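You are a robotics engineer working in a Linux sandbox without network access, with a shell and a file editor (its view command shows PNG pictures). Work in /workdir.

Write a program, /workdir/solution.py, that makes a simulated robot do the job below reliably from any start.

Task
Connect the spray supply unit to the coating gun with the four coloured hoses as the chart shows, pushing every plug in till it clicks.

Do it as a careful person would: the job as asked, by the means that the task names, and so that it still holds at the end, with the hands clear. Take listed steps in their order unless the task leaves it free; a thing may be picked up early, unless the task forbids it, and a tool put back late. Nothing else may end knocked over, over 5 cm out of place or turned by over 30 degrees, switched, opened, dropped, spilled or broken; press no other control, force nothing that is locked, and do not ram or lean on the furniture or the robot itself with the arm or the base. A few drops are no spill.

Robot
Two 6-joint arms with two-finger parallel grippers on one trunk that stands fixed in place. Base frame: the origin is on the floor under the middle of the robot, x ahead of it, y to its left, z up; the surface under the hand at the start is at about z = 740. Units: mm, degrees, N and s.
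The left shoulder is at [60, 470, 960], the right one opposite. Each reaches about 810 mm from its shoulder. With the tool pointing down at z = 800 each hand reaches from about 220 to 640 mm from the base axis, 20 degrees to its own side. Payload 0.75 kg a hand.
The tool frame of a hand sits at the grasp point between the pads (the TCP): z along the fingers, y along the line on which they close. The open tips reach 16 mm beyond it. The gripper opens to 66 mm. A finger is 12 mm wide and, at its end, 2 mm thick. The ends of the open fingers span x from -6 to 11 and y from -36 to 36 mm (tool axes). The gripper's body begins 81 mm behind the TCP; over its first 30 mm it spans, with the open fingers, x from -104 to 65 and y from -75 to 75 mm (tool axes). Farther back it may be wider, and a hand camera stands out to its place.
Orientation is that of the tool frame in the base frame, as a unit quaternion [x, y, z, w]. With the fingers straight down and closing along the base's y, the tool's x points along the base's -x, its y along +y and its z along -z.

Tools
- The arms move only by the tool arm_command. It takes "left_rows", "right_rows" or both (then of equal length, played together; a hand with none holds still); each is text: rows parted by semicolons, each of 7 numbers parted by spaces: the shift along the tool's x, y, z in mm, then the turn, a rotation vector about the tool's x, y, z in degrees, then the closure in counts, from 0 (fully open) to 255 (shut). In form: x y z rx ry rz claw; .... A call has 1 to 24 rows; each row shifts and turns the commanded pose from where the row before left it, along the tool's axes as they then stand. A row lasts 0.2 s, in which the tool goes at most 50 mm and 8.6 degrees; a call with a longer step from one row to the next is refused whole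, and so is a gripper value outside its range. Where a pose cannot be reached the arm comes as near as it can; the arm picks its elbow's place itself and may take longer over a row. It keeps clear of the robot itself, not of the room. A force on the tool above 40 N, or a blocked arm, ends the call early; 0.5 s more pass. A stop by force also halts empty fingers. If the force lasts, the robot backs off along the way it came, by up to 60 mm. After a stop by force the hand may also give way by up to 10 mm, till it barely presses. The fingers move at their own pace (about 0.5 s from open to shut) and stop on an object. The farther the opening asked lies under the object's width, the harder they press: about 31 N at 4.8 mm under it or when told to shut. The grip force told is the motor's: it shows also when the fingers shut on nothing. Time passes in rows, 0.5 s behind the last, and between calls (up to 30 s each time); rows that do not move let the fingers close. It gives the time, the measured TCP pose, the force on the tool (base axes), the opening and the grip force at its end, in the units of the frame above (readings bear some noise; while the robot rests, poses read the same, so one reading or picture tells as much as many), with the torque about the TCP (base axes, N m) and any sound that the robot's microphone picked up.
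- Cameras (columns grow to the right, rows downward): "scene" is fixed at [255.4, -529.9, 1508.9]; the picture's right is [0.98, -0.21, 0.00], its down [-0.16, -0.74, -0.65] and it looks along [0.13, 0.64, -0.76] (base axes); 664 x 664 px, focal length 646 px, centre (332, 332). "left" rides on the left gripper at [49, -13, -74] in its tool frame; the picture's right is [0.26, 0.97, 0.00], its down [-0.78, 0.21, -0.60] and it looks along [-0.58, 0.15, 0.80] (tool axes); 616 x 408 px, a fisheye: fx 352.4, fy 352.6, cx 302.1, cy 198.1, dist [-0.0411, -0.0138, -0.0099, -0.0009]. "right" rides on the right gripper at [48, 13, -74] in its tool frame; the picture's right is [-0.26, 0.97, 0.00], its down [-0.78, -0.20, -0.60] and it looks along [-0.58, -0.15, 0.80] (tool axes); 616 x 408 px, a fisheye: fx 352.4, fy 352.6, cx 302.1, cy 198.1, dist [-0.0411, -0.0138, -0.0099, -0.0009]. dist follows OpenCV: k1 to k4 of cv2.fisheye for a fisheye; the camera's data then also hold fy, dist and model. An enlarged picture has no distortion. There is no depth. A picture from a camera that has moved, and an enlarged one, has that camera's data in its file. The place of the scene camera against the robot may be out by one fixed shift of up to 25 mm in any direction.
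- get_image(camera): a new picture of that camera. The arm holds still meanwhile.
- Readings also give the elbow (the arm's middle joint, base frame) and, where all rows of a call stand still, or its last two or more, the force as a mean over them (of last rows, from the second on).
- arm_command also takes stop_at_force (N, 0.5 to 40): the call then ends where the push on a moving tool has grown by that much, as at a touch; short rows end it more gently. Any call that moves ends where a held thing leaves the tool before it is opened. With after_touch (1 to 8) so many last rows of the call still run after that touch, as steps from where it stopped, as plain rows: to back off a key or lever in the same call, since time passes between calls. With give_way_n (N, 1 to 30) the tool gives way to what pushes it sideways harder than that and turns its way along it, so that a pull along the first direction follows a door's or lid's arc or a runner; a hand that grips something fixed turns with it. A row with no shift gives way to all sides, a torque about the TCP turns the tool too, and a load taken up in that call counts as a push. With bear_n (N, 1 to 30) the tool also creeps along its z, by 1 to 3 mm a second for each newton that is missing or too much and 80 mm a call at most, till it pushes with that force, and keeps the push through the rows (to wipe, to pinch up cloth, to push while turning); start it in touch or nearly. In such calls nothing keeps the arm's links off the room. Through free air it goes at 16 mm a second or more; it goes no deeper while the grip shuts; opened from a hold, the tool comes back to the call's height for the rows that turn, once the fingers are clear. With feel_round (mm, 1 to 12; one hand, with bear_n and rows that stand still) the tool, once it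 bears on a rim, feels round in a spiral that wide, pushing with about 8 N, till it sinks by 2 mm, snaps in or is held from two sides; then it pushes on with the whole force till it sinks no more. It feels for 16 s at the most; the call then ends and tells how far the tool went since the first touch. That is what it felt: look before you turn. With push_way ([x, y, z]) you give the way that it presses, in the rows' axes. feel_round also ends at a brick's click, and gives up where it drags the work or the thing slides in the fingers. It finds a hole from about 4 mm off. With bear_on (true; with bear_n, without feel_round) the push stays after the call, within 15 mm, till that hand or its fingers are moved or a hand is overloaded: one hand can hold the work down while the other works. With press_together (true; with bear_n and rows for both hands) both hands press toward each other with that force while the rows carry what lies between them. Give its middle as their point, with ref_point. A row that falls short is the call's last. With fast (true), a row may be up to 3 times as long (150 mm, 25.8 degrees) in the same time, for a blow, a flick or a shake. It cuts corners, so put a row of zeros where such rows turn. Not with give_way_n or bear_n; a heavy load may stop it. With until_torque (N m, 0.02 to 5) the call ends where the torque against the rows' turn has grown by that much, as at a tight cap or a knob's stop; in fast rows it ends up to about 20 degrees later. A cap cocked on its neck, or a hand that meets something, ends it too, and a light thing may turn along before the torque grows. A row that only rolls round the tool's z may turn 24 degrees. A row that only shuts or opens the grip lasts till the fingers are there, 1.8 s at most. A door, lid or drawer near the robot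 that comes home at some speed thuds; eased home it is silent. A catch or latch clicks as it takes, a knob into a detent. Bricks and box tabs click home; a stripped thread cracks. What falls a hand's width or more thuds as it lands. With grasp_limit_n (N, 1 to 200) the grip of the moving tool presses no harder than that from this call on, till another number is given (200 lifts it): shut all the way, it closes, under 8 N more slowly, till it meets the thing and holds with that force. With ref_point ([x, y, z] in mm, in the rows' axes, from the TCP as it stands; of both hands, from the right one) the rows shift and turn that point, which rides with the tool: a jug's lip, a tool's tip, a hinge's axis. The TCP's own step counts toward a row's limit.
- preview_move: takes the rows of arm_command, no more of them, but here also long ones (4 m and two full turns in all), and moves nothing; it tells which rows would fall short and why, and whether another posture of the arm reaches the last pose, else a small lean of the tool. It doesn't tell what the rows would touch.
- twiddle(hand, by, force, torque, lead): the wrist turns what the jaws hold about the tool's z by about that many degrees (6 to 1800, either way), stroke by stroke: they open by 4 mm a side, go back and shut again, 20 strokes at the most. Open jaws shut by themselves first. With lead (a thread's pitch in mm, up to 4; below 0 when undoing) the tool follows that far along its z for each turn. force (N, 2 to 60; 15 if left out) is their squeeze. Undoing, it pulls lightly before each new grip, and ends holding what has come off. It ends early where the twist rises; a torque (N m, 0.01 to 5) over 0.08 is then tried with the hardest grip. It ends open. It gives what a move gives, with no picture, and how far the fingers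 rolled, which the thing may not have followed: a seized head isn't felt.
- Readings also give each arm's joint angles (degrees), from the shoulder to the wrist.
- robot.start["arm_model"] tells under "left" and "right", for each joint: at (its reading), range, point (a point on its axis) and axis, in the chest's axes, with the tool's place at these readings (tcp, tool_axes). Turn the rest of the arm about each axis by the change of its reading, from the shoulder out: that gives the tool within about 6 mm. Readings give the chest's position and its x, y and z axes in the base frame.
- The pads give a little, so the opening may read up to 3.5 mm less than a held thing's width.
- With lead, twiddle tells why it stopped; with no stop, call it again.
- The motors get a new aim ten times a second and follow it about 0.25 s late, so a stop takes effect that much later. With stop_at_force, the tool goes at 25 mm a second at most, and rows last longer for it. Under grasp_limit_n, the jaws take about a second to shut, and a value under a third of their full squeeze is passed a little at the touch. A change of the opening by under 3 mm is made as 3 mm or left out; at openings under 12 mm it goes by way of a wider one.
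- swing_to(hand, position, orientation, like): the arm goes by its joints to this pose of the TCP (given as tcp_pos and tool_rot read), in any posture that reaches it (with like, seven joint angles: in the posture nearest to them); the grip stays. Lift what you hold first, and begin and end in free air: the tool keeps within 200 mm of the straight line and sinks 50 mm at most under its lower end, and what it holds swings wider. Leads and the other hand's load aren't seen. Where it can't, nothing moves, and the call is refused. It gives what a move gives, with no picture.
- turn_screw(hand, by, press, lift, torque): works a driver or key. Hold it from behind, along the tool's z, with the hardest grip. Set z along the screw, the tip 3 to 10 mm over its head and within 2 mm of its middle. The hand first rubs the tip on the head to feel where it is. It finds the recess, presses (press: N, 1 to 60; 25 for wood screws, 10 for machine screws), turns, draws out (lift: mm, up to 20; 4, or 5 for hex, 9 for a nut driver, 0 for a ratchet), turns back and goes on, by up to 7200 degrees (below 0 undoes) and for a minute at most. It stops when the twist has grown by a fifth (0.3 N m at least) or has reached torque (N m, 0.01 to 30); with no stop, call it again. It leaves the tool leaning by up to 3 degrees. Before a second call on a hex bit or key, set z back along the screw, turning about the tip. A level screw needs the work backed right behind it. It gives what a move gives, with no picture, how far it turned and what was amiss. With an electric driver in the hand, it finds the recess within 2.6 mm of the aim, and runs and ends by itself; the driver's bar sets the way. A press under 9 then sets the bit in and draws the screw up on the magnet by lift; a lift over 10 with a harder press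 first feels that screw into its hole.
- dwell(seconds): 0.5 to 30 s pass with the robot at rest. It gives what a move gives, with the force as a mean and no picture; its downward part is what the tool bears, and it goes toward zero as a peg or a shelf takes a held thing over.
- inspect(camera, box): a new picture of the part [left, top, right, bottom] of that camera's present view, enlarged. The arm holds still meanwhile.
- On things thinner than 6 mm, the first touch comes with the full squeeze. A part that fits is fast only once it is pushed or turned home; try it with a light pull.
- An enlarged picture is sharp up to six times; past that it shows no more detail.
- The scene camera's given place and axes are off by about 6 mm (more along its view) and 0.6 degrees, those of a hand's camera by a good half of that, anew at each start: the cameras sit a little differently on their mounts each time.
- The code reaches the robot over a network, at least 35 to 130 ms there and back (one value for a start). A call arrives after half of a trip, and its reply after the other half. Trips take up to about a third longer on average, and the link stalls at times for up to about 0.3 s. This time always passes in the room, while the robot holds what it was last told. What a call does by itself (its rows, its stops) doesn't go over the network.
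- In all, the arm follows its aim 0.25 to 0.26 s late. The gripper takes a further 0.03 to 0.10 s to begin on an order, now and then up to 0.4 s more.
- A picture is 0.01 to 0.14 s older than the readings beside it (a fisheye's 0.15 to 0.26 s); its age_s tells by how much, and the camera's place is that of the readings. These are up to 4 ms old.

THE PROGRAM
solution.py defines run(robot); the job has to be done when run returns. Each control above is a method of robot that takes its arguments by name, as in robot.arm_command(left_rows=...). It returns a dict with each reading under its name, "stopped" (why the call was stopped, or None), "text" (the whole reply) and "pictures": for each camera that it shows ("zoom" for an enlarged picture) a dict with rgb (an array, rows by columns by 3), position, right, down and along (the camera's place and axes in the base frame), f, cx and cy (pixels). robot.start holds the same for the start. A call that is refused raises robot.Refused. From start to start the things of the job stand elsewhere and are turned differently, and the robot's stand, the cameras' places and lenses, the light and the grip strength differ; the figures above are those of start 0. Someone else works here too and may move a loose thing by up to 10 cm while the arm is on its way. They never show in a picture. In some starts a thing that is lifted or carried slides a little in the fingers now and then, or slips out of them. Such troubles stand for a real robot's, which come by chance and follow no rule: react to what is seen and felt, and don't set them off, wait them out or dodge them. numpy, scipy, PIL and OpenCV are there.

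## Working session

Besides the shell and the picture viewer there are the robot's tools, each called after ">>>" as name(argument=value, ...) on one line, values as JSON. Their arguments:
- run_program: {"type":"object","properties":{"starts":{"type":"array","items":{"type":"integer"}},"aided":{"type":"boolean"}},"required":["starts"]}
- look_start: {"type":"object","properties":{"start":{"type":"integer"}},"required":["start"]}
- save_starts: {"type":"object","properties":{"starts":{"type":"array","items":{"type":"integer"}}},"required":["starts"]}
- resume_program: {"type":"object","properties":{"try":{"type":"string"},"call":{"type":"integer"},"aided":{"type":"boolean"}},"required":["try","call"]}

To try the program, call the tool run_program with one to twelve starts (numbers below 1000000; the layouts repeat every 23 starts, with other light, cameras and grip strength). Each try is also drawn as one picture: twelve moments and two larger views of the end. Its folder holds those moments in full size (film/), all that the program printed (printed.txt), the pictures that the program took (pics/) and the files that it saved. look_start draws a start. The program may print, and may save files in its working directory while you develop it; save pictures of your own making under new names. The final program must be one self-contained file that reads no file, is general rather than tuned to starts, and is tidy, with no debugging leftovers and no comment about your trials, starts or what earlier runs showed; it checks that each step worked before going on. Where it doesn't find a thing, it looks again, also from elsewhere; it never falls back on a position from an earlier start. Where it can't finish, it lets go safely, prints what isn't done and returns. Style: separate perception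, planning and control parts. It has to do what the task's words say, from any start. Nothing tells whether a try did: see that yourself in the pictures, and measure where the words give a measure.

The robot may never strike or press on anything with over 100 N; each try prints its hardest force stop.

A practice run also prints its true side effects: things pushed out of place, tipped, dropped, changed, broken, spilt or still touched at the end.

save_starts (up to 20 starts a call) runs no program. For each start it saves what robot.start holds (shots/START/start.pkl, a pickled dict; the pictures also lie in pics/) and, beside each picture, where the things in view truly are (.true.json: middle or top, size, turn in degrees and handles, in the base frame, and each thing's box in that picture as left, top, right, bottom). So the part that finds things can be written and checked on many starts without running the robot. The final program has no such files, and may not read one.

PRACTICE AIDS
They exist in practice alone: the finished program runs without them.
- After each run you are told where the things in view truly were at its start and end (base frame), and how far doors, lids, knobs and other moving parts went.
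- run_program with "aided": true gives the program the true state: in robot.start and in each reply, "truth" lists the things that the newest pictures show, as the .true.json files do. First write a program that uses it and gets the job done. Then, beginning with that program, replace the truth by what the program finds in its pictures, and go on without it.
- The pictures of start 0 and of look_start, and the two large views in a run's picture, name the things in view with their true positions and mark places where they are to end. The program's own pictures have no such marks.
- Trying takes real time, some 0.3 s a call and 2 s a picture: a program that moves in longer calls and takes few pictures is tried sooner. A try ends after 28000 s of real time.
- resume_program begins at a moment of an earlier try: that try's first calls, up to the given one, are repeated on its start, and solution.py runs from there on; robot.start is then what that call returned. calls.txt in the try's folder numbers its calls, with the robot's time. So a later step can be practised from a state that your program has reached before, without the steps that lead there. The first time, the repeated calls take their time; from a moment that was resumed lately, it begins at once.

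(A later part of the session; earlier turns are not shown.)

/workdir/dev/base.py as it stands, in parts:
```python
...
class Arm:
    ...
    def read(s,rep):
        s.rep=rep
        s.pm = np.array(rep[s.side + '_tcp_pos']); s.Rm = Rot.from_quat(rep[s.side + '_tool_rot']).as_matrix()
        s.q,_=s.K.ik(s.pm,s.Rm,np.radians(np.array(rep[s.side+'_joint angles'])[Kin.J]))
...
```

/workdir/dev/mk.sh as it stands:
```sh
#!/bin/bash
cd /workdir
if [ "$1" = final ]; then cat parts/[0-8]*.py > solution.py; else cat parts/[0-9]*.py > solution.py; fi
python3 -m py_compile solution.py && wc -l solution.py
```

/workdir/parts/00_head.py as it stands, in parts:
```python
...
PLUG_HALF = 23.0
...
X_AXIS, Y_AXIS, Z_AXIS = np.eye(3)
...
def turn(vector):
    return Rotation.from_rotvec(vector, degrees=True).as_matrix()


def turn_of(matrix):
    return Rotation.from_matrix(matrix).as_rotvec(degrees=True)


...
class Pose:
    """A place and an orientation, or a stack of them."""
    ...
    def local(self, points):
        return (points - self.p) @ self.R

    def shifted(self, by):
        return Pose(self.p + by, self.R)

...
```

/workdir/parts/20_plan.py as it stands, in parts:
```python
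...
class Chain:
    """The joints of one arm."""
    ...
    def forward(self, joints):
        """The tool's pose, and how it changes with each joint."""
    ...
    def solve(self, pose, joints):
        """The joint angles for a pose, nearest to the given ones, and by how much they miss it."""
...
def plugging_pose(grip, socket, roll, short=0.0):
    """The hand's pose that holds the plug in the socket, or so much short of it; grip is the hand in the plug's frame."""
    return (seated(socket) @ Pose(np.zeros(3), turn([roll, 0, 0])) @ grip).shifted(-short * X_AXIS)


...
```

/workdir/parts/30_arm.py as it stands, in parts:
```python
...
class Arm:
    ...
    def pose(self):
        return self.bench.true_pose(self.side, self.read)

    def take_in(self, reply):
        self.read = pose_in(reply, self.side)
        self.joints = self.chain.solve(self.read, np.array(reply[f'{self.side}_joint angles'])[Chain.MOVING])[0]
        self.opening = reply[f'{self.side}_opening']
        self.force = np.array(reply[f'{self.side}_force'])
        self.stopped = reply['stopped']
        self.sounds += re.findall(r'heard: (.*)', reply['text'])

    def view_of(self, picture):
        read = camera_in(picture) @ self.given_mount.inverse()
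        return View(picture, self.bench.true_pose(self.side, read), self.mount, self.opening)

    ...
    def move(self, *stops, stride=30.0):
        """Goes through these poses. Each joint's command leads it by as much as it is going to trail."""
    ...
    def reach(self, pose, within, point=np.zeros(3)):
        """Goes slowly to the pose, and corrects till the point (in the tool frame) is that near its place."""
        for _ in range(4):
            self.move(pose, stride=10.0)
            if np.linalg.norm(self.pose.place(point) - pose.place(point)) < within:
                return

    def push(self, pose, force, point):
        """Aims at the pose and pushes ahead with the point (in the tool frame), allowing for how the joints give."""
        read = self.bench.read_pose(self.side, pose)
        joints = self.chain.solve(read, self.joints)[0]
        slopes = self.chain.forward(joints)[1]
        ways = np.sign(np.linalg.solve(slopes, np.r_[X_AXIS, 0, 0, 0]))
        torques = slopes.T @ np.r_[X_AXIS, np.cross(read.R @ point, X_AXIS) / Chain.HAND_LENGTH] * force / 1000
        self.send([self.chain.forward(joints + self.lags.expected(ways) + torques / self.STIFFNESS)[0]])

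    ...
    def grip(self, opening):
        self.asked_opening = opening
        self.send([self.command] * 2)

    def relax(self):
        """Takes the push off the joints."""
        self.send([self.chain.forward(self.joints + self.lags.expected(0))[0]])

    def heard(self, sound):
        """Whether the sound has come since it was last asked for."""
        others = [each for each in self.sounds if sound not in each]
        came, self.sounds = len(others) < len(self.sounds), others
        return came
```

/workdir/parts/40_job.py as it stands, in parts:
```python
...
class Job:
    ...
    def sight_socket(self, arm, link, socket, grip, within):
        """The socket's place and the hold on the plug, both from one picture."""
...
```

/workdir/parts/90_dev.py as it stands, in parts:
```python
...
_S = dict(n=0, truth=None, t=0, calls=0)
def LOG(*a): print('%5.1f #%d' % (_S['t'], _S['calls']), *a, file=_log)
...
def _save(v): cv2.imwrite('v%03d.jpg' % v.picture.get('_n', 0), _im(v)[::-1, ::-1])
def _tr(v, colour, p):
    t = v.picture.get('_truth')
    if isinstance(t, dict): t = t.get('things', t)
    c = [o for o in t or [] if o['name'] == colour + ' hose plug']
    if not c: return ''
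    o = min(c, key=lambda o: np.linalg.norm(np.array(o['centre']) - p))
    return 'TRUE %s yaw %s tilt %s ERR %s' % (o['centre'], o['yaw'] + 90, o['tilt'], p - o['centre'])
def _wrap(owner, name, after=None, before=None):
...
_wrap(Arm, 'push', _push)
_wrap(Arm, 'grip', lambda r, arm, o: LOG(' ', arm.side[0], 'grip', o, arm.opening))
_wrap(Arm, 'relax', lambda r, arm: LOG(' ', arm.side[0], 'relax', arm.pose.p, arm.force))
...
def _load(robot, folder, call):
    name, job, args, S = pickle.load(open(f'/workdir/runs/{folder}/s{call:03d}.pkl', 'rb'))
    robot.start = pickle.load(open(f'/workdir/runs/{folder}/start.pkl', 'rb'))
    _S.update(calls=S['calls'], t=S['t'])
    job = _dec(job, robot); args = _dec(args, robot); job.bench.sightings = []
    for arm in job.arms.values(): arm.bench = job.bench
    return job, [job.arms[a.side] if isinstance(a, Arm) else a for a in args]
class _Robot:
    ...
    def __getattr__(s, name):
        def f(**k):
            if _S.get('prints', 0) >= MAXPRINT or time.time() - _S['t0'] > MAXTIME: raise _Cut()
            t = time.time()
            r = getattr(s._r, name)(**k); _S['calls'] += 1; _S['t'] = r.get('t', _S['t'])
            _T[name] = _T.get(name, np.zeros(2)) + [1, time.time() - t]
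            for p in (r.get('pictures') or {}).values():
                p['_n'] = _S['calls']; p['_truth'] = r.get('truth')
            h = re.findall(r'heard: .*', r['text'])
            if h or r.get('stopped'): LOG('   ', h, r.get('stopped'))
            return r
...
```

```bash
cd /workdir; sed -n 1,84p runs/015_start2/log.txt | cut -c1-230; ls runs/015_start2 | head -100 | tr '\n' ' '
```

```text
  0.0 #0   mount [ 44.1 -13.6 -74. ]
  0.0 #0   row supply []
  5.1 #1   r move [ 270. -500.  990.] [ 0. -0.  0.] err [-1.9  1.8 -4.1] [ 1.3  0.2 -0.1] F [-1.5  1.7  4.3] open 66.0
  7.2 #2   l move [328.2 192.  989.5] [ 0. -0.  0.] err [-2.4 -0.9 -0.5] [0.2 0.  0.3] F [ 1.4 -0.5  7. ] open 66.0
  7.2 #3   mount [ 44.2 -13.7 -74.2]
  7.2 #3   row supply [453.3 264.1 455.6 218.1 458.1 172.1 460.1 126.2]
  7.2 #3   bench {'supply': array([456.3, 190.7])} {'left': (array([ 0.,  0., -0.]), array([ 0.4,  0.1, -2.5])), 'right': (array([ 0., -0.,  0.]), array([0., 0., 0.]))}
 10.4 #4   l move [308.7 166.4 855.4] [ 0. 28.  0.] err [2.6 2.7 1.6] [ 0.6 -0.3 -0. ] F [ 1.5 -0.8  7.1] open 66.0
 10.4 #5   bench {'supply': array([453.4, 181.6])} {'left': (array([-0. , -0. ,  8.2]), array([-0.9,  1.6, -4.3])), 'right': (array([ 0., -0., -0.]), array([0., 0., 0.]))}
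 10.4 #5   mount [ 50.   13.9 -78.8]
 10.4 #5   row gun [ 451.8    3.1  454.9  -41.7  457.5  -87.7  460.8 -134. ]
 15.1 #6   l move [270. 500. 990.] [ 0. -0.  0.] err [ 0.7 -2.2 -2.3] [-1.1 -0.2  0. ] F [-10.2  -3.4  -6.1] open 66.0
 19.3 #7   r move [309.8 -26.7 984.3] [ 0. -0.  0.] err [-3.4  3.5  3.6] [0.1 0.  0.1] F [-12.9 -24.6  -8. ] open 66.0
 19.3 #8   mount [ 50.   13.9 -78.8]
 19.3 #8   row gun [ 455.1    7.6  458.4  -38.3  461.8  -84.6  465.4 -131.3]
 19.3 #8   bench {'supply': array([453.4, 181.6]), 'gun': array([456.8, -65.9])} {'left': (array([-0. ,  0. ,  8.2]), array([-0.9,  1.6, -4.3])), 'right': (array([-0.,  0., -0.]), array([ 1.2,  0.1, -3.3]))}
 22.7 #9   r move [316.3 -41.3 853.6] [ 0. 28.  0.] err [0.  2.8 5.2] [ 0.7 -0.3 -0.2] F [2.1 4.  6.2] open 66.0
 22.7 #10   bench {'supply': array([453.4, 181.6]), 'gun': array([463.4, -68.5])} {'left': (array([ 0. , -0. ,  8.2]), array([-0.9,  1.6, -4.3])), 'right': (array([ 0. ,  0. , -8.1]), array([ 1.1, -2.3, -4. ]))}
 27.5 #11   r move [ 270. -500.  990.] [ 0. -0.  0.] err [-2.6  2.9 -5. ] [ 1.1  0.3 -0. ] F [-11.4   2.9  -7.8] open 66.0
 30.4 #12   l move [263.6 250.2 966.6] [  0. -18.   0.] err [3.3 0.6 0.4] [ 0.3 -0.5 -0.1] F [-9.9  8.5 -3.3] open 66.0
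 30.4 #13   found v13 blue [401.5 291.6 748.6] head 89 match 0.94 TRUE [404.0, 300.0, 747.0] yaw 90.0 tilt 90 ERR [-2.5 -8.4  1.6]
 30.4 #13   found v13 red [370.9 178.6 748.5] head 96 match 0.83 TRUE [375.0, 188.0, 747.0] yaw 99.0 tilt 90 ERR [-4.1 -9.4  1.5]
 30.4 #13   found v13 yellow [256.  261.8 748.5] head 87 match 0.95 TRUE [261.0, 265.0, 747.0] yaw 88.0 tilt 90 ERR [-5.  -3.2  1.5]
 33.2 #14   l move [263.6 380.2 966.6] [  0. -18.   0.] err [-2.  -1.6  1.5] [-0.5 -0.7 -0.3] F [11.  -4.5 -1.2] open 66.0
 33.2 #15   found v15 white [292.8 391.  748.6] head 87 match 0.93 TRUE [295.0, 395.0, 747.0] yaw 89.0 tilt 90 ERR [-2.2 -4.   1.6]
 33.2 #15 CONNECT red hose to socket 3 of the supply unit 1
 33.2 #15   plan left Grasp(skew=0, pitch=15, roll=-10, along=-7, opening=28) cost 2.4 True 0
 39.1 #16   l move [360.2 109.9 850.9] [ 96.2  15.  -10. ] err [-0.2  1.6 -0.3] [ 0.4 -0.1  0.1] F [-9.4 16.9  1.3] open 66.0
 39.1 #17   found v17 red [376.9 180.6 748.5] head 98 match 0.94 TRUE [375.0, 188.0, 747.0] yaw 99.0 tilt 90 ERR [ 1.9 -7.4  1.5]
 39.1 #17   fit_plug v17 red [376.1 180.9 749.9] head 95.9 tilt 4.7 moved [-0.9  0.3  1.4] inhand [-37.9  -5.2 117.1] pitch 10.8 sup 0.61 match 0.89 TRUE [375.0, 188.0, 747.0] yaw 99.0 tilt 90 ERR [ 1.1 -7.1  2.9]
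 39.1 #17   plan left Grasp(skew=0, pitch=22, roll=-10, along=-7, opening=28) cost 3.8 True 163
 42.0 #18   l grip 28 28.0
 43.6 #19   l move [370.4 159.  794.6] [ 95.9  22.  -10. ] err [ 3.5 -2.6  0.2] [-0.1 -0.8 -0.2] F [ 1.5 -3.4  5.8] open 28.0
 43.6 #20   fit_plug v20 red [375.2 179.8 755.7] head 97.1 tilt 0.4 moved [-0.8 -1.2  5.9] inhand [-7.   4.3 44.5] pitch 21.2 sup 0.62 match 0.93 TRUE [375.0, 188.0, 747.0] yaw 99.0 tilt 90 ERR [ 0.2 -8.2  8.7]
 45.4 #21   l move [372.1 164.8 784. ] [ 97.1  22.  -10. ] err [ 0.2  1.  -1.8] [-0.  -0.1  0. ] F [-0.6  2.4  4.9] open 28.0
 46.4 #22   l move [372.1 164.8 784. ] [ 97.1  22.  -10. ] err [ 0.4 -1.2  0.9] [-0.  -0.1  0.2] F [-4.5  5.9 -4.4] open 28.0
 47.6 #23   l move [374.  171.5 768.4] [ 97.1  22.  -10. ] err [1.  0.3 1.2] [-0.2 -0.2  0. ] F [ 1.9 -3.6  5.1] open 28.0
 49.2 #24   l grip 19.0 19.3
 50.2 #25   l move [374.1 171.9 767.6] [ 97.1  22.  -10. ] err [ 0.4 -0.2  1.6] [0.3 0.1 0.3] F [-4.7  8.2  6.5] open 19.1
 51.6 #26   l grip 0 13.9
 52.8 #27   l move [369.6 149.  821.1] [ 97.3  22.4 -10.2] err [-0.7  1.2 -7.9] [1.  0.8 0.1] F [ 0.1  2.6 -9. ] open 13.9
 52.8 #28   fit_plug v28 red [371.1 162.5 797.4] head 95.9 tilt -1.2 moved [ 0.7  4.9 -5.5] inhand [-4.8 -0.4 19.3] pitch 24.8 sup 0.78 match 0.92 TRUE [372.0, 168.0, 790.0] yaw 99.0 tilt 92 ERR [-0.9 -5.5  7.4]
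 57.9 #29   l move [383.2 153.8 806. ] [ 0.9 24.8 -0. ] err [0.7 1.8 1.2] [-0.1 -0.1  0.3] F [-7.   8.8  3.8] open 13.8
 57.9 #30   fit_plug v30 red [396.6 156.1 792. ] head 1.3 tilt 2.6 moved [0.1 0.2 0.3] inhand [-5.1 -0.2 19. ] pitch 22.4 sup 0.77 match 0.88 TRUE [403.0, 161.0, 783.0] yaw 6.0 tilt 95 ERR [-6.4 -4.9  9. ]
 57.9 #30   fit_ring v30 [449.2 164.9 796.9] guess [453.4 165.6 794.5] sup 0.76
 59.6 #31   l move [399.5 165.  812.6] [-0.1 22.4  0.5] err [-2.3  1.4 -3.1] [ 0.1  0.2 -0. ] F [ -1.4   0.7 -10. ] open 13.8
 59.6 #32   fit_plug v32 red [409.3 166.8 793.9] head 0.0 tilt -0.2 moved [ 0.1  0.  -0. ] inhand [-5.1 -0.1 19.1] pitch 22.3 sup 0.78 match 0.88 TRUE [414.0, 171.0, 785.0] yaw 3.0 tilt 92 ERR [-4.7 -4.2  8.9]
 59.6 #32   fit_ring v32 [449.1 165.6 799. ] guess [449.2 165.9 799.9] sup 0.76
 59.6 #32   PUSH socket [449.1 165.6 799. ] vs bench [-4.3  7.   8.5] roll 0 grip [-12.    0.1  15.7] [-0.1 22.3  0. ]
 61.3 #33   l move [410.4 165.7 814.7] [-0.1 22.3  0.5] err [-0.2  0.   1.4] [-0.1 -0.  -0. ] F [-9.3 11.2  3.6] open 13.8
 62.3 #34   l move [410.4 165.7 814.7] [-0.1 22.3  0.5] err [-0.1 -0.6  0.2] [0.  0.1 0.1] F [-7.8 10.9  3.8] open 13.8
 63.5 #35   l move [417.9 165.7 814.7] [-0.1 22.3  0.5] err [-0.6  0.1  0.1] [ 0.  -0.   0.2] F [-11.1  11.2   3.4] open 13.9
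 64.5 #36   l push 11 [418.5 165.7 814.7] err [1.  0.  0.3] [ 0.1 -0.  -0.1] dq [-1.  0. -2.  0.  1. -3.] F [-11.1   6.8   4.8] [] 
 65.6 #37   l push 17 [420.7 165.7 814.7] err [ 0.5  0.  -0. ] [ 0.  -0.   0.1] dq [-0.  1. -1. -0.  1.  1.] F [-19.5  13.4   5.3] [] 
 66.6 #38   l push 22 [422.4 165.7 814.7] err [-0.2 -0.2  0.1] [0.2 0.1 0.2] dq [ 1.  1. -3.  1.  5.  1.] F [-26.7  16.6   5.2] [] 
 67.6 #39   l push 26 [423.4 165.7 814.7] err [-0.9 -0.2  0.1] [0.1 0.1 0.2] dq [ 1.  0. -1.  1.  3.  2.] F [-24.7  10.    7.7] [] 
 68.6 #40   l push 30 [423.7 165.7 814.7] err [-0.7 -0.5 -0.1] [-0.   0.1  0.4] dq [ 1.  1. -1.  1.  2.  4.] F [-24.8   9.1   7.6] [] 
 69.7 #41   l push 34 [424.2 165.7 814.7] err [-0.9 -0.7 -0.2] [-0.   0.1  0.3] dq [ 1.  1. -1.  1.  2.  3.] F [-34.8  16.3   6.2] [] 
 71.1 #42   l move [399.4 165.7 814.7] [-0.1 22.3  0.5] err [-1.4  0.  -0.6] [0.1 0.1 0.1] F [ 11.1 -12.7  -7.5] open 13.9
 71.1 #43   fit_plug v43 red [409.8 166.5 798.1] head 1.8 tilt -0.7 moved [-0.4  0.3  0. ] inhand [-4.8  0.2 18.9] pitch 23.0 sup 0.80 match 0.85 TRUE [415.0, 171.0, 789.0] yaw 5.0 tilt 91 ERR [-5.2 -4.5  9.1]
 71.1 #43   fit_ring v43 [451.  165.7 798.1] guess [449.1 165.6 799. ] sup 0.80
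 71.1 #43   PUSH socket [451.  165.7 798.1] vs bench [-2.4  7.1  7.6] roll 0 grip [-11.8  -0.   15.6] [-1.7 22.9  0.7]
 72.7 #44   l move [412.5 165.6 813.6] [-1.7 22.9  1.1] err [ 0.  -0.8  0.2] [-0.  -0.1 -0.1] F [-7.5  7.4  4.4] open 13.9
 73.9 #45   l move [420.  165.6 813.6] [-1.7 22.9  1.1] err [-1.9  0.3  0.5] [0.1 0.4 0.3] F [-15.3  13.    6.3] open 13.9
 75.0 #46   l push 11 [419.3 165.6 813.6] err [1.  0.2 0.3] [-0.1  0.1  0.3] dq [-1.  1. -2.  3.  2. -1.] F [-13.9   8.1   6. ] [] 
 76.0 #47   l push 17 [421.5 165.6 813.6] err [0.3 0.5 0.5] [-0.1  0.1  0.3] dq [-1. -1. -1.  2.  1. -0.] F [-22.1  13.6   6.4] [] 
 77.0 #48   l push 22 [423.  165.6 813.6] err [-0.5  0.1  0.1] [-0.1  0.2  0.4] dq [-0. -0. -1.  4.  2.  1.] F [-24.1  10.2   8.7] [] 
 78.1 #49   l push 26 [423.7 165.6 813.6] err [-0.9  0.  -0.1] [-0.   0.2  0.3] dq [ 0. -0.  0.  3.  1.  1.] F [-30.5  18.3   8.3] [] 
 79.1 #50   l push 30 [424.  165.6 813.6] err [-0.8  0.3 -0.3] [0.  0.2 0.4] dq [ 0.  0. -0.  3.  3.  2.] F [-30.   15.    6.8] [] 
 80.1 #51   l push 34 [424.4 165.6 813.6] err [-1.1  0.3 -0.3] [0.2 0.2 0.3] dq [ 1.  0. -1.  2.  4.  2.] F [-33.7  15.6   6.6] [] 
 81.5 #52   l move [401.5 165.6 813.6] [-1.7 22.9  1.1] err [-1.2  0.6 -1.9] [-0.  -0.   0.1] F [  9.1 -12.6  -8.2] open 13.9
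 81.5 #53   fit_plug v53 red [412.  166.8 796.4] head -0.0 tilt 1.7 moved [-0.2  0.   0.3] inhand [-4.7  0.2 18.5] pitch 21.3 sup 0.81 match 0.84 TRUE [417.0, 171.0, 787.0] yaw 5.0 tilt 94 ERR [-5.  -4.2  9.4]
 81.5 #53   fit_ring v53 [451.3 165.9 797.8] guess [451.  165.7 798.1] sup 0.79
 81.5 #53   PUSH socket [451.3 165.9 797.8] vs bench [-2.1  7.3  7.3] roll 0 grip [-11.1  -0.1  15.6] [-1.6 21.3  0.6]
 83.2 #54   l move [413.4 165.7 813.4] [-1.6 21.3  1. ] err [ 0.2  0.1 -0.8] [-0.1 -0.3 -0.4] F [-10.3  10.7   3.1] open 13.9
 84.5 #55   l move [420.9 165.7 813.4] [-1.6 21.3  1. ] err [-2.  -1.1 -0.9] [-0.3  0.3  0.3] F [-15.7  12.6   5.3] open 13.9
 85.5 #56   l push 11 [420.1 165.7 813.4] err [-1.1 -1.  -0.9] [0.  0.4 0. ] dq [ 1.  2. -2.  7.  2. -5.] F [-19.5  13.3   5.7] [] 
 86.5 #57   l push 17 [420.2 165.7 813.4] err [-1.1 -1.  -0.8] [0.1 0.5 0. ] dq [ 1.  2. -4.  9.  4. -7.] F [-25.   14.4   3.2] [] 
 87.5 #58   l push 22 [420.3 165.7 813.4] err [-1.1 -1.  -0.8] [0.1 0.5 0. ] dq [ 1.  2. -4.  9.  4. -7.] F [-26.   11.8   4.8] [] 
 88.5 #59   l push 26 [420.4 165.7 813.4] err [-1.1 -1.  -0.8] [0.1 0.5 0.3] dq [ 1.  2. -4.  8.  5. -4.] F [-26.3  10.6   7. ] [] 
 89.7 #60   l push 30 [420.5 165.7 813.4] err [-0.9 -1.7 -0.6] [0.  0.3 0.6] dq [ 2.  3. -5.  5.  6.  3.] F [-24.6   7.9   6.9] [] 
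 90.7 #61   l push 34 [420.8 165.7 813.4] err [-1.1 -1.5 -0.4] [ 0.4  0.4 -0.1] dq [ 2.  3. -5.  6.  7. -7.] F [-27.4   4.1   7.1] [] 
 91.9 #62   l move [393.4 164.2 813. ] [-1.7 20.8  1.4] err [ 2.  -1.8  0.5] [ 0.  -0.1 -0.1] F [ 7.5 -8.3 -9.2] open 13.9
 96.6 #63   l move [370.7 159.9 791.3] [ 95.9  22.  -10. ] err [-0.4  1.3 -0.4] [ 0.2  0.4 -0.1] F [ 0.4 -1.9  4.5] open 13.8
calls.txt film film.png log.txt pics printed.txt r003.png r005.png r008.png r010.png r013.png r015.png r017.png r020.png r028.png r030.png r032.png r043.png r053.png r072.png r074.png r077.png r082.png r084.png r086.png r096.png r107.png r126.png r129.png r136.png r138.png r140.png r153.png r166.png r187.png r189.png r192.png r197.png r199.png r201.png r214.png s015.pkl s032.pkl s043.pkl s053.pkl s069.pkl s086.pkl s096.pkl s107.pkl s124.pkl s140.pkl s153.pkl s166.pkl s185.pkl s201.pkl s222.pkl solution.py start.pkl v000.jpg v003.jpg v003.pkl v005.jpg v005.pkl v008.jpg v008.pkl v010.jpg v010.pkl v013.jpg v013.pkl v015.jpg v015.pkl v017.jpg v017.pkl v020.jpg v020.pkl v028.jpg v028.pkl v030.jpg v030.pkl v032.jpg v032.pkl v043.jpg v043.pkl v053.jpg v053.pkl v072.jpg v072.pkl v074.jpg v074.pkl v077.jpg v077.pkl v082.jpg v082.pkl v084.jpg v084.pkl v086.jpg v086.pkl v096.jpg v096.pkl v107.jpg 
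```

```bash
cd /workdir; head -5 runs/015_start2/calls.txt | cut -c1-300; python3 - <<'E'
import re
p='parts/90_dev.py'; s=open(p).read()
s=s.replace("_wrap(Arm, 'grip',","""_raw = open('raw.txt', 'w', buffering=1)
def _take(r, arm, reply):
    if not hasattr(arm, 'command'): return
    c = arm.chain.solve(arm.command, arm.joints)[0]; sl = arm.chain.forward(arm.joints)[1]
    arm.tau = sl.T @ np.r_[arm.force / 1000, np.array(reply[arm.side + '_moment']) / Chain.HAND_LENGTH]
    arm.dq = c - arm.joints
    _raw.write(' '.join([str(_S['calls']), '01'[arm.side == 'right'], '01'[bool(arm.stopped)]] + ['%.3f' % x for x in (*arm.joints, *arm.dq, *arm.tau, *arm.force)]) + '\\n')
_wrap(Arm, 'take_in', _take)
_wrap(Arm, 'grip',""",1)
open(p,'w').write(s)
E
cat > parts/95_exp.py <<'E'
def _truth(job, arm, colour):
    r = job.robot.get_image(camera=arm.side)
    v = arm.view_of(r['pictures'][arm.side]); _save(v)
    LOG('     ', _tr(v, colour, arm.pose.p)[:60])
def experiment(robot):
    job, (arm, grip, socket, roll) = _load(robot, '015_start2', 32)
    home = plugging_pose(grip, socket, roll)
    arm.reach(home.shifted(-14 * X_AXIS), 1.0, grip.local(PLUG_HALF * X_AXIS))
    _truth(job, arm, 'red')
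    arm.move(home.shifted(-6.5 * X_AXIS), stride=4.0)
    for force in (11, 17, 22):
        arm.push(home.shifted((arm.pose.p - home.p + 1.2)[0] * X_AXIS), force, grip.local(np.zeros(3)))
        LOG('      tau', np.round(arm.tau, 2).tolist(), 'dq', np.round(arm.dq, 2).tolist())
        _truth(job, arm, 'red')
    way = arm.command.R.T @ arm.bench.errors[arm.side].R.T @ X_AXIS
    for n in (20, 25, 30):
        r = robot.arm_command(left_rows=';'.join(['0 0 0 0 0 0 255'] * 12), bear_n=n, push_way=way.tolist())
        arm.take_in(r)
        LOG('bear', n, arm.pose.p, turn_of(arm.pose.R @ home.R.T), arm.force, r['text'][:600].replace('\n', ' | '))
        _truth(job, arm, 'red')
        if arm.heard('snap'): break
E
dev/mk.sh
```

```text
1 5.1 s arm_command
2 7.2 s arm_command
3 7.3 s get_image
4 10.4 s arm_command
5 10.5 s get_image
1482 solution.py
```

>>> resume_program(try="015_start2", call=32, aided=true)

```text
start 2: the program ran to its end; ended at 74 s after 17 calls; force stops 2, the hardest at 40 N; side effects: sg red hose a is still touched; picture: runs/016_start2/film.png
truly, at the start (base frame, mm): blue spray hose middle [400.0, 44.0, 746.0]; blue hose plug middle [404.0, 300.0, 747.0], turned 0.0 degrees; blue hose plug middle [413.0, -213.0, 747.0], turned -172.0 degrees; yellow spray hose middle [253.0, 8.0, 744.0]; yellow hose plug middle [261.0, 265.0, 747.0], turned -2.0 degrees; yellow hose plug middle [246.0, -248.0, 747.0], turned 178.0 degrees; red spray hose middle [425.0, -63.0, 744.0]; red hose plug middle [375.0, 188.0, 747.0], turned 9.0 degrees; red hose plug middle [482.0, -314.0, 747.0], turned -164.0 degrees; white spray hose middle [288.0, 138.0, 744.0]; white hose plug middle [295.0, 395.0, 747.0], turned -1.0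 degrees; white hose plug middle [282.0, -119.0, 747.0], turned 179.0 degrees; hose chart middle [679.0, 51.0, 885.0], turned -90.0 degrees
truly, at the end (base frame, mm): blue spray hose middle [380.0, 43.0, 746.0]; blue hose plug middle [375.0, 299.0, 749.0], turned -178.0 degrees; blue hose plug middle [384.0, -214.0, 749.0], turned 2.0 degrees; yellow spray hose middle [253.0, 8.0, 744.0]; yellow hose plug middle [261.0, 265.0, 747.0], turned -2.0 degrees; yellow hose plug middle [246.0, -248.0, 747.0], turned 178.0 degrees; red spray hose middle [367.0, -8.0, 749.0]; red hose plug middle [439.0, 170.0, 785.0], turned -76.0 degrees; white spray hose middle [288.0, 138.0, 744.0]; white hose plug middle [295.0, 395.0, 747.0], turned -1.0 degrees; white hose plug middle [282.0, -119.0, 747.0], turned 179.0 degrees; basket top plate middle [352.0, -500.0, 752.0], turned -90.0 degrees; hose chart middle [679.0, 51.0, 885.0], turned -90.0 degrees; brass basket nut middle [462.0, -475.0, 746.0], turned 90.0 degrees; brass basket nut middle [462.0, -530.0, 746.0], turned 90.0 degrees; brass basket nut middle [462.0, -420.0, 746.0], turned 90.0 degrees
real 52 s from 14:05:05, sim 74 s, 49 calls {'arm_command': array([10. , 34.7]), 'get_image': array([ 7. , 17.4])}
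```

```bash
cd /workdir; cut -c1-800 runs/016_start2/log.txt; cat runs/016_start2/raw.txt
```

```text
 61.0 #33   l move [410.4 165.7 814.7] [-0.1 22.3  0.5] err [-0.2 -0.2  1.3] [-0.1  0.2  0.1] F [-9.9 11.3  2.7] open 13.8
 62.0 #34   l move [410.4 165.7 814.7] [-0.1 22.3  0.5] err [-2.   0.2 -1.2] [-0.   0.1 -0.2] F [ 3.2 -3.7  4.8] open 13.8
 63.0 #35   l move [410.4 165.7 814.7] [-0.1 22.3  0.5] err [-0.6 -0.4  0.4] [ 0.2  0.2 -0.1] F [-9.7 11.8  3.5] open 13.8
 63.0 #36       TRUE [427.0, 170.0, 790.0] yaw 3.0 tilt 92 ERR [-17.2  -4.7 
 64.6 #37   l move [417.9 165.7 814.7] [-0.1 22.3  0.5] err [0.  0.  0.4] [ 0.1  0.1 -0.1] F [-5.4  5.8  5. ] open 13.8
 65.6 #38   l push 11 [419.1 165.7 814.7] err [0.1 0.  0.3] [0.  0.1 0.1] dq [-0. -0. -1.  2.  2. -2.] F [-14.9  12.6   3.9] [] 
 65.6 #38       tau [0.03, 1.0, 6.26, 1.06, 3.02, 0.06] dq [-0.56, 0.54, -0.51, -0.64, -0.39, 0.09]
 65.6 #39       TRUE [436.0, 171.0, 790.0] yaw 4.0 tilt 91 ERR [-16.8  -5.3 
 66.7 #40   l push 17 [420.4 165.7 814.7] err [0.2 0.  0.3] [-0.  -0.1  0.4] dq [ 1.  0. -0. -2.  1.  7.] F [-16.3   8.5   5.6] [] 
 66.7 #40       tau [1.52, 0.42, 5.52, 1.52, 2.91, 0.24] dq [-0.95, 0.45, -0.75, -0.52, -0.5, -0.74]
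 66.7 #41       TRUE [437.0, 171.0, 790.0] yaw 4.0 tilt 91 ERR [-16.4  -5.3 
 67.9 #42   l push 22 [421.8 165.7 814.7] err [0.2 0.2 0.1] [ 0.  -0.   0.2] dq [-0.  0. -0. -1.  1.  2.] F [-23.6  13.5   5. ] [] 
 67.9 #42       tau [2.28, 1.51, 8.47, 1.98, 3.68, 0.1] dq [-1.14, 0.39, -0.92, -1.0, -0.55, -0.31]
 67.9 #43       TRUE [439.0, 171.0, 790.0] yaw 4.0 tilt 91 ERR [-17.   -5.1 
 71.0 #44 bear 20 [423.7 164.9 813.4] [0.2 0.5 0.6] [-33.4  17.5   7.8] t: 71.0 | left_tcp_pos: [423.7, 164.9, 805.2] | left_tool_rot: [-0.039, 0.978, 0.021, 0.202] | left_force: [-33.4, 17.5, 7.8] | left_mean force: [-31.93, 16.03, 7.79] | left_moment: [-0.17, 0.03, 0.02] | left_opening: 14.0 | left_gripper_force: 32.8 | left_joint angles: [48.0, 30.3, 0.0, 101.6, -31.7, 39.0, 75.8] | left_elbow: [196.0, 319.0, 1188.9] | right_tcp_pos: [269.5, -498.3, 995.2] | right_tool_rot: [-0.033, 0.999, -0.001, -0.023] | right_force: [-0.9, 1.0, 0.9] | right_mean force: [-1.04, 0.55, 0.07] | right_moment: [0.02, -0.06, -0.04] | right_opening: 66.0 | right_gripper_force: 0.0 | right_joint angles: [-7.2, -25.0
 71.0 #45       TRUE [439.0, 170.0, 789.0] yaw 8.0 tilt 93 ERR [-15.3  -5.1 
 72.1 #46     [] stopped in row 2 (left hand): the force on the tool passed its limit at 40 N (the readings are from after the stop); the commanded pose is now the measured one
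 72.1 #46 bear 25 [423.8 164.6 812.5] [0.3 0.8 0.8] [ 0.5  0.5 -0.8] t: 72.1 | left_tcp_pos: [423.8, 164.6, 804.3] | left_tool_rot: [-0.041, 0.979, 0.022, 0.2] | left_force: [0.5, 0.5, -0.8] | left_mean force: [-33.98, 16.87, 8.58] | left_moment: [-0.24, -0.11, -0.03] | left_opening: 14.0 | left_gripper_force: 33.0 | left_joint angles: [48.0, 30.5, 0.0, 101.3, -31.3, 39.2, 75.6] | left_elbow: [195.8, 319.1, 1188.0] | right_tcp_pos: [269.5, -498.4, 995.2] | right_tool_rot: [-0.033, 0.999, -0.001, -0.023] | right_force: [-1.2, -0.6, 0.4] | right_mean force: [-1.25, 0.95, -0.04] | right_moment: [0.0, -0.07, -0.03] | right_opening: 66.0 | right_gripper_force: 0.0 | right_joint angles: [-7.2, -25.0,
 72.1 #47       TRUE [439.0, 170.0, 788.0] yaw 9.0 tilt 95 ERR [-15.2  -5.4 
 73.7 #48     [] stopped in row 5 (left hand): the force on the tool passed its limit at 40 N (the readings are from after the stop); the commanded pose is now the measured one
 73.7 #48 bear 30 [426.5 164.9 807.6] [0.8 2.5 1.8] [ 8.  -9.3  1.1] t: 73.7 | left_tcp_pos: [426.5, 164.9, 799.4] | left_tool_rot: [-0.049, 0.981, 0.028, 0.185] | left_force: [8.0, -9.3, 1.1] | left_mean force: [-18.18, 11.77, 4.56] | left_moment: [0.23, 0.09, 0.27] | left_opening: 14.0 | left_gripper_force: 33.0 | left_joint angles: [47.4, 31.9, 0.0, 99.3, -28.7, 40.9, 73.7] | left_elbow: [202.1, 316.1, 1182.9] | right_tcp_pos: [269.5, -498.4, 995.2] | right_tool_rot: [-0.033, 0.999, -0.001, -0.023] | right_force: [0.1, 0.9, 0.1] | right_mean force: [-0.8, 0.58, 0.47] | right_moment: [0.0, -0.03, -0.05] | right_opening: 66.0 | right_gripper_force: 0.0 | right_joint angles: [-7.2, -25.0, 0.0, 
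 73.7 #49       TRUE [439.0, 170.0, 785.0] yaw 14.0 tilt 104 ERR [-12.5  -5.
33 0 0 49.306 28.484 104.511 -32.875 38.077 77.960 0.019 0.710 -0.288 0.007 -0.098 -0.001 -0.832 0.755 4.817 0.503 2.367 0.001 -9.900 11.300 2.700
34 0 0 49.486 28.575 105.036 -33.497 37.560 78.600 0.227 0.709 0.011 0.314 0.230 -0.284 0.116 -2.690 -2.899 -0.336 -0.624 0.091 3.200 -3.700 4.800
35 0 0 49.421 28.653 104.433 -33.029 38.216 77.946 -0.084 0.659 -0.204 -0.030 -0.240 0.210 -1.011 0.423 4.694 0.419 2.399 -0.033 -9.700 11.800 3.500
37 0 0 48.550 29.288 103.267 -32.702 38.180 76.740 -0.010 0.700 -0.252 0.049 -0.202 0.228 -0.522 -0.789 2.046 0.053 1.720 -0.069 -5.400 5.800 5.000
38 0 0 48.429 29.438 103.006 -32.623 38.271 76.754 -0.560 0.537 -0.509 -0.637 -0.391 0.086 0.030 1.005 6.262 1.064 3.018 0.062 -14.900 12.600 3.900
40 0 0 48.388 29.571 102.844 -33.002 38.289 77.348 -0.955 0.449 -0.752 -0.520 -0.497 -0.736 1.517 0.421 5.517 1.519 2.910 0.236 -16.300 8.500 5.600
42 0 0 48.179 29.697 102.615 -32.722 38.274 76.677 -1.140 0.388 -0.916 -0.997 -0.550 -0.307 2.282 1.505 8.468 1.978 3.682 0.098 -23.600 13.500 5.000
44 0 0 47.989 30.315 101.595 -31.645 38.981 75.802 -0.951 -0.230 0.104 -2.074 -1.258 0.568 3.809 1.699 11.375 2.692 5.117 0.085 -33.400 17.500 7.800
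46 0 1 47.968 30.559 101.277 -31.279 39.257 75.666 -0.930 -0.474 0.422 -2.441 -1.534 0.704 -0.305 0.130 -0.024 0.003 -0.180 0.072 0.500 0.500 -0.800
48 0 1 47.345 31.956 99.290 -28.662 40.878 73.611 -0.307 -1.871 2.409 -5.058 -3.155 2.759 0.697 -2.259 -4.763 -0.401 -1.993 0.161 8.000 -9.300 1.100
```

```bash
cd /workdir; cat > parts/95_exp.py <<'E'
def _truth(job, arm, colour):
    r = job.robot.get_image(camera=arm.side)
    v = arm.view_of(r['pictures'][arm.side]); _save(v)
    LOG('     ', _tr(v, colour, arm.pose.p)[:52])
def experiment(robot):
    job, (arm, grip, socket, roll) = _load(robot, '015_start2', 32)
    link = [l for l in job.links if l.colour == 'red' and l.unit == 'supply'][0]
    for yaw, pit in ((-3.5, 0), (-6.5, 0), (-1.5, 0), (-3.5, 5), (-3.5, -5)):
        LOG('TRY', yaw, pit)
        R = turn([0, 0, yaw]) @ turn([0, -pit, 0])
        def pose(short):
            h = plugging_pose(grip, socket, roll, short)
            return Pose(socket + R @ (h.p - socket), R @ h.R)
        arm.move(pose(25), stride=10)
        s, grip = job.sight_socket(arm, link, socket, grip, 8)
        socket = socket if s is None else s
        arm.reach(pose(14), 1.0, grip.local(PLUG_HALF * X_AXIS))
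        _truth(job, arm, 'red')
        arm.move(pose(6.5), stride=4.0)
        home = pose(0)
        for force in (11, 17, 22, 26, 30, 34):
            arm.push(home.shifted((arm.pose.p - home.p + 1.2)[0] * X_AXIS), force, grip.local(np.zeros(3)))
            if force in (22, 30): _truth(job, arm, 'red')
            if arm.heard('snap') or arm.stopped: break
        _truth(job, arm, 'red')
        arm.relax()
        for force in (-15, -25, -32):
            arm.push(home.shifted((arm.pose.p - home.p - 1.2)[0] * X_AXIS), force, grip.local(np.zeros(3)))
            if arm.heard('pop') or (arm.pose.p - home.p)[0] < -8: break
E
sed -i 's/np.r_\[X_AXIS, 0, 0, 0\]))/np.r_[force * X_AXIS, 0, 0, 0]))/' parts/30_arm.py; grep -n "ways = np.sign" parts/30_arm.py; dev/mk.sh
```

```text
132:        ways = np.sign(np.linalg.solve(slopes, np.r_[force * X_AXIS, 0, 0, 0]))
1490 solution.py
```

>>> resume_program(try="015_start2", call=32, aided=true)

```text
start 2: the program ran to its end; ended at 128 s after 84 calls; force stops 2, the hardest at 40 N; side effects: sg red hose a is still touched; picture: runs/017_start2/film.png
truly, at the start (base frame, mm): blue spray hose middle [400.0, 44.0, 746.0]; blue hose plug middle [404.0, 300.0, 747.0], turned 0.0 degrees; blue hose plug middle [413.0, -213.0, 747.0], turned -172.0 degrees; yellow spray hose middle [253.0, 8.0, 744.0]; yellow hose plug middle [261.0, 265.0, 747.0], turned -2.0 degrees; yellow hose plug middle [246.0, -248.0, 747.0], turned 178.0 degrees; red spray hose middle [425.0, -63.0, 744.0]; red hose plug middle [375.0, 188.0, 747.0], turned 9.0 degrees; red hose plug middle [482.0, -314.0, 747.0], turned -164.0 degrees; white spray hose middle [288.0, 138.0, 744.0]; white hose plug middle [295.0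, 395.0, 747.0], turned -1.0 degrees; white hose plug middle [282.0, -119.0, 747.0], turned 179.0 degrees; hose chart middle [679.0, 51.0, 885.0], turned -90.0 degrees
truly, at the end (base frame, mm): blue spray hose middle [380.0, 43.0, 746.0]; blue hose plug middle [375.0, 299.0, 749.0], turned -178.0 degrees; blue hose plug middle [384.0, -214.0, 749.0], turned 2.0 degrees; yellow spray hose middle [253.0, 8.0, 744.0]; yellow hose plug middle [261.0, 265.0, 747.0], turned -2.0 degrees; yellow hose plug middle [246.0, -248.0, 747.0], turned 178.0 degrees; red spray hose middle [356.0, -1.0, 757.0]; red hose plug middle [423.0, 169.0, 787.0], turned -95.0 degrees; white spray hose middle [288.0, 138.0, 744.0]; white hose plug middle [295.0, 395.0, 747.0], turned -1.0 degrees; white hose plug middle [282.0, -119.0, 747.0], turned 179.0 degrees; basket top plate middle [352.0, -500.0, 752.0], turned -90.0 degrees; hose chart middle [679.0, 51.0, 885.0], turned -90.0 degrees; brass basket nut middle [462.0, -475.0, 746.0], turned 90.0 degrees; brass basket nut middle [462.0, -530.0, 746.0], turned 90.0 degrees; brass basket nut middle [462.0, -420.0, 746.0], turned 90.0 degrees
real 180 s from 14:08:36, sim 128 s, 116 calls {'arm_command': array([ 60. , 129.5]), 'inspect': array([ 5. , 10.1]), 'get_image': array([19. , 37.6])}
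```

```bash
cd /workdir; grep -v " move " runs/017_start2/log.txt | sed 's/dq \[[^]]*\]//' | cut -c1-190
```

```text
 59.6 #32 TRY -3.5 0
 60.8 #34   fit_plug v34 red [411.  169.4 798.5] head -3.2 tilt -0.2 moved [ 0.2  0.  -0.1] inhand [-5.2 -0.1 19.2] pitch 22.3 sup 0.79 match 0.88 TRUE [416.0, 174.0, 789.0] yaw 0.0 tilt 92 
 60.8 #34   fit_ring v34 [451.  166.  798.3] guess [449.1 165.6 800. ] sup 0.79
 65.5 #39       TRUE [429.0, 171.0, 789.0] yaw 0.0 tilt 92 ERR [-16.
 67.9 #41   l push 11 [418.8 167.5 814.1] err [-1.  -1.2 -1.4] [-0.   0.3  0.2]  F [-13.3   8.1   5.2] [] 
 68.9 #42   l push 17 [419.  167.5 814.1] err [-1.1 -1.2 -1.4] [-0.   0.3  0.1]  F [-22.1   9.8   4.5] [] 
 69.9 #43   l push 22 [419.1 167.5 814.1] err [-1.1 -1.2 -1.4] [-0.   0.3  0.1]  F [-21.4   8.1   7.7] [] 
 69.9 #44       TRUE [435.0, 170.0, 788.0] yaw 0.0 tilt 92 ERR [-17.
 71.0 #45   l push 26 [419.2 167.5 814.1] err [-1.1 -1.4 -1.5] [ 0.   0.3 -0. ]  F [-25.4  11.    4.1] [] 
 72.0 #46   l push 30 [419.3 167.5 814.1] err [-1.2 -1.3 -1.2] [ 0.   0.3 -0. ]  F [-25.9   6.7   6.1] [] 
 72.0 #47       TRUE [435.0, 170.0, 788.0] yaw 1.0 tilt 92 ERR [-16.
 73.2 #48   l push 34 [419.3 167.5 814.1] err [-1.1 -1.5 -1.2] [ 0.1  0.3 -0.3]  F [-31.6  12.5   4.5] [] 
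 73.2 #49       TRUE [435.0, 170.0, 788.0] yaw 1.0 tilt 92 ERR [-16.
 74.3 #50   l relax [417.8 165.7 812.7] [ 0.5 -1.3 -2.2]
 75.3 #51   l push -15 [416.6 167.5 814.1] err [-7.6 -2.7 -4.6] [ 0.3  0.9 -0.2]  F [ 11.2 -10.6  -8.8] [] 
 75.3 #51 TRY -6.5 0
 76.5 #53   fit_plug v53 red [413.4 170.7 797.6] head -5.4 tilt 0.8 moved [-0.2  0.3  0.3] inhand [-5.1  0.1 18.9] pitch 21.6 sup 0.80 match 0.87 TRUE [418.0, 175.0, 788.0] yaw -2.0 tilt 92 
 76.5 #53   fit_ring v53 [451.7 166.7 798.2] guess [451.  166.  799.3] sup 0.79
 78.2 #55       TRUE [430.0, 174.0, 789.0] yaw -3.0 tilt 92 ERR [-16
 80.6 #57   l push 11 [419.9 169.3 813.9] err [0.  1.3 0.4] [ 0.1  0.2 -0.1]  F [-14.7   9.8   4.1] [] 
 81.6 #58   l push 17 [421.1 169.3 813.9] err [0.6 1.1 0.2] [ 0.1  0.1 -0.1]  F [-21.4  11.8   4. ] [] 
 82.6 #59   l push 22 [422.9 169.3 813.9] err [-0.6  1.  -0.1] [ 0.1 -0.   0.1]  F [-24.5  13.    8.4] [] 
 82.6 #60       TRUE [438.0, 174.0, 789.0] yaw -3.0 tilt 93 ERR [-15
 83.7 #61   l push 26 [423.5 169.3 813.9] err [-0.5  0.7 -1.1] [0.3 0.2 0.1]  F [-31.7  15.6   5.8] [] 
 84.7 #62   l push 30 [424.2 169.3 813.9] err [-0.9  0.6 -1.5] [0.4 0.3 0.2]  F [-32.9  18.3   6.6] [] 
 84.7 #63       TRUE [439.0, 173.0, 788.0] yaw 0.0 tilt 96 ERR [-15.
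 86.0 #64   l push 34 [424.5 169.3 813.9] err [-1.2  0.6 -1.5] [0.3 0.3 0.4]  F [-30.3  10.8   7.2] [] 
 86.0 #65       TRUE [439.0, 173.0, 788.0] yaw 0.0 tilt 96 ERR [-15.
 87.1 #66   l relax [423.  169.7 812.3] [-0.5  0.6 -2.6]
 88.1 #67   l push -15 [421.8 169.3 813.9] err [-8.1 -1.2 -3.7] [ 0.3  0.7 -0.2]  F [ 8.5 -9.6 -7.6] [] 
 88.1 #67 TRY -1.5 0
 89.3 #69   fit_plug v69 red [413.8 167.6 799.8] head -1.5 tilt 5.1 moved [-0.7  0.1  1. ] inhand [-4.8  0.2 17.7] pitch 16.7 sup 0.81 match 0.88 TRUE [419.0, 172.0, 790.0] yaw 5.0 tilt 97 E
 89.3 #69   fit_ring v69 [452.3 166.5 797.9] guess [451.7 166.7 799.2] sup 0.81
 93.0 #73       TRUE [430.0, 172.0, 788.0] yaw 2.0 tilt 92 ERR [-13.
 95.4 #75   l push 11 [422.2 166.9 813.5] err [-0.7 -0.1 -0.1] [-0.   0.1  0.2]  F [-14.6   6.4   6.6] [] 
 96.4 #76   l push 17 [422.7 166.9 813.5] err [ 1.5  0.3 -0. ] [-0.1 -0.   0.4]  F [-21.9  13.4   4.7] [] 
 97.4 #77   l push 22 [425.4 166.9 813.5] err [-0.3  0.4 -0.3] [ 0.1 -0.   0.1]  F [-28.   15.    7.1] [] 
 97.4 #78       TRUE [439.0, 172.0, 788.0] yaw 4.0 tilt 94 ERR [-13.
 98.5 #79   l push 26 [426.3 166.9 813.5] err [-0.8  0.5 -0.9] [0.1 0.1 0.2]  F [-32.7  17.7   7. ] [] 
 99.7 #80     [] stopped in row 2 (left hand): the force on the tool passed its limit at 40 N (the readings are from after the stop); the commanded pose is now the measured one
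 99.7 #80   l push 30 [426.7 166.9 813.5] err [-1.4  0.3 -1.2] [0.2 0.4 0.5]  F [-4.4  5.3 -0.9] [] stopped in row 2 (left hand): the force on the tool passed its limit at 40 N (the readings
 99.7 #81       TRUE [439.0, 171.0, 788.0] yaw 5.0 tilt 96 ERR [-13.
 99.7 #82       TRUE [439.0, 171.0, 788.0] yaw 5.0 tilt 96 ERR [-13.
100.9 #83   l relax [425.3 167.2 812.3] [-2.   2.4 -3. ]
102.0 #84   l push -15 [424.1 166.9 813.5] err [-9.1 -3.  -3.1] [ 0.3  0.8 -0.4]  F [ 9.4 -9.5 -7.4] [] 
102.0 #84 TRY -3.5 5
103.2 #86   fit_plug v86 red [414.4 168.3 796.6] head -3.5 tilt 10.1 moved [-0.3 -0.   0.9] inhand [-4.9  0.1 16.7] pitch 11.9 sup 0.80 match 0.88 TRUE [419.0, 172.0, 787.0] yaw 6.0 tilt 102
103.2 #86   fit_ring v86 [452.3 166.5 798. ] guess [452.3 165.5 797.9] sup 0.80
104.8 #88       TRUE [430.0, 172.0, 787.0] yaw 3.0 tilt 97 ERR [-14.
107.2 #90   l push 11 [422.  167.8 811.4] err [ 1.1  1.1 -1.7] [-0.   0.2  0.2]  F [-16.6  11.8   5.4] [] 
108.2 #91   l push 17 [424.3 167.8 811.4] err [-0.6  1.  -1.4] [-0.   0.2  0. ]  F [-22.5  12.1   5.4] [] 
109.2 #92   l push 22 [424.9 167.8 811.4] err [-1.   1.1 -1.7] [0.1 0.4 0.2]  F [-28.9  17.3   6.2] [] 
109.2 #93       TRUE [437.0, 173.0, 786.0] yaw 5.0 tilt 101 ERR [-13
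110.3 #94   l push 26 [425.1 167.8 811.4] err [-0.5  1.1 -2.9] [0.2 0.5 0.4]  F [-24.4  10.    6. ] [] 
111.3 #95   l push 30 [425.8 167.8 811.4] err [-0.9  1.  -3.8] [0.3 0.4 0.3]  F [-34.4  18.6   4.2] [] 
111.3 #96       TRUE [438.0, 172.0, 785.0] yaw 7.0 tilt 104 ERR [-13
112.5 #97   l push 34 [426.1 167.8 811.4] err [-0.9  1.  -4.1] [0.3 0.4 0.3]  F [-35.9  17.    4.3] [] 
112.5 #98       TRUE [438.0, 172.0, 784.0] yaw 8.0 tilt 105 ERR [-12
113.6 #99   l relax [425.2 168.5 807.1] [ 3.3 -5.   2. ]
114.6 #100   l push -15 [424.  167.8 811.4] err [-7.5 -2.6 -5.4] [ 0.2  1.1 -0.2]  F [ 12.6 -11.5  -9.2] [] 
114.6 #100 TRY -3.5 -5
115.8 #102   fit_plug v102 red [414.3 168.4 801.8] head -3.9 tilt 5.3 moved [-0.7  0.   2. ] inhand [-4.5  0.1 14.7] pitch 1.9 sup 0.81 match 0.86 TRUE [418.0, 171.0, 792.0] yaw 2.0 tilt 97 
115.8 #102   fit_ring v102 [451.9 167.4 800.2] guess [452.3 167.5 800. ] sup 0.75
120.7 #107       TRUE [428.0, 172.0, 793.0] yaw -3.0 tilt 87 ERR [-6.
123.0 #109   l push 11 [430.  168.3 816.2] err [0.1 1.1 0.7] [0.2 0.2 0.6]  F [-26.   14.7   4.2] [] 
124.1 #110   l push 17 [431.3 168.3 816.2] err [-0.8  0.9  0.6] [0.4 0.3 1. ]  F [-22.9   9.7   8.4] [] 
125.1 #111   l push 22 [431.7 168.3 816.2] err [-1.1  0.9  0.8] [0.4 0.3 1.5]  F [-31.1  14.7   7.9] [] 
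125.1 #112       TRUE [436.0, 172.0, 792.0] yaw -3.0 tilt 85 ERR [-5.
126.2 #113     [] stopped in row 2 (left hand): the force on the tool passed its limit at 40 N (the readings are from after the stop); the commanded pose is now the measured one
126.2 #113   l push 26 [431.8 168.3 816.2] err [-1.1  0.4  0.8] [0.4 0.3 2.1]  F [ 5.  -4.7  4.5] [] stopped in row 2 (left hand): the force on the tool passed its limit at 40 N (the reading
126.2 #114       TRUE [436.0, 172.0, 792.0] yaw -2.0 tilt 85 ERR [-5.
127.3 #115   l relax [430.1 169.  817.2] [-4.5  2.3 -1.9]
128.3 #116   l push -15 [428.9 168.3 816.2] err [-10.7  -1.5  -4. ] [ 0.4  1.8 -0.6]  F [ 17.4 -13.   -6.3] [] 
```

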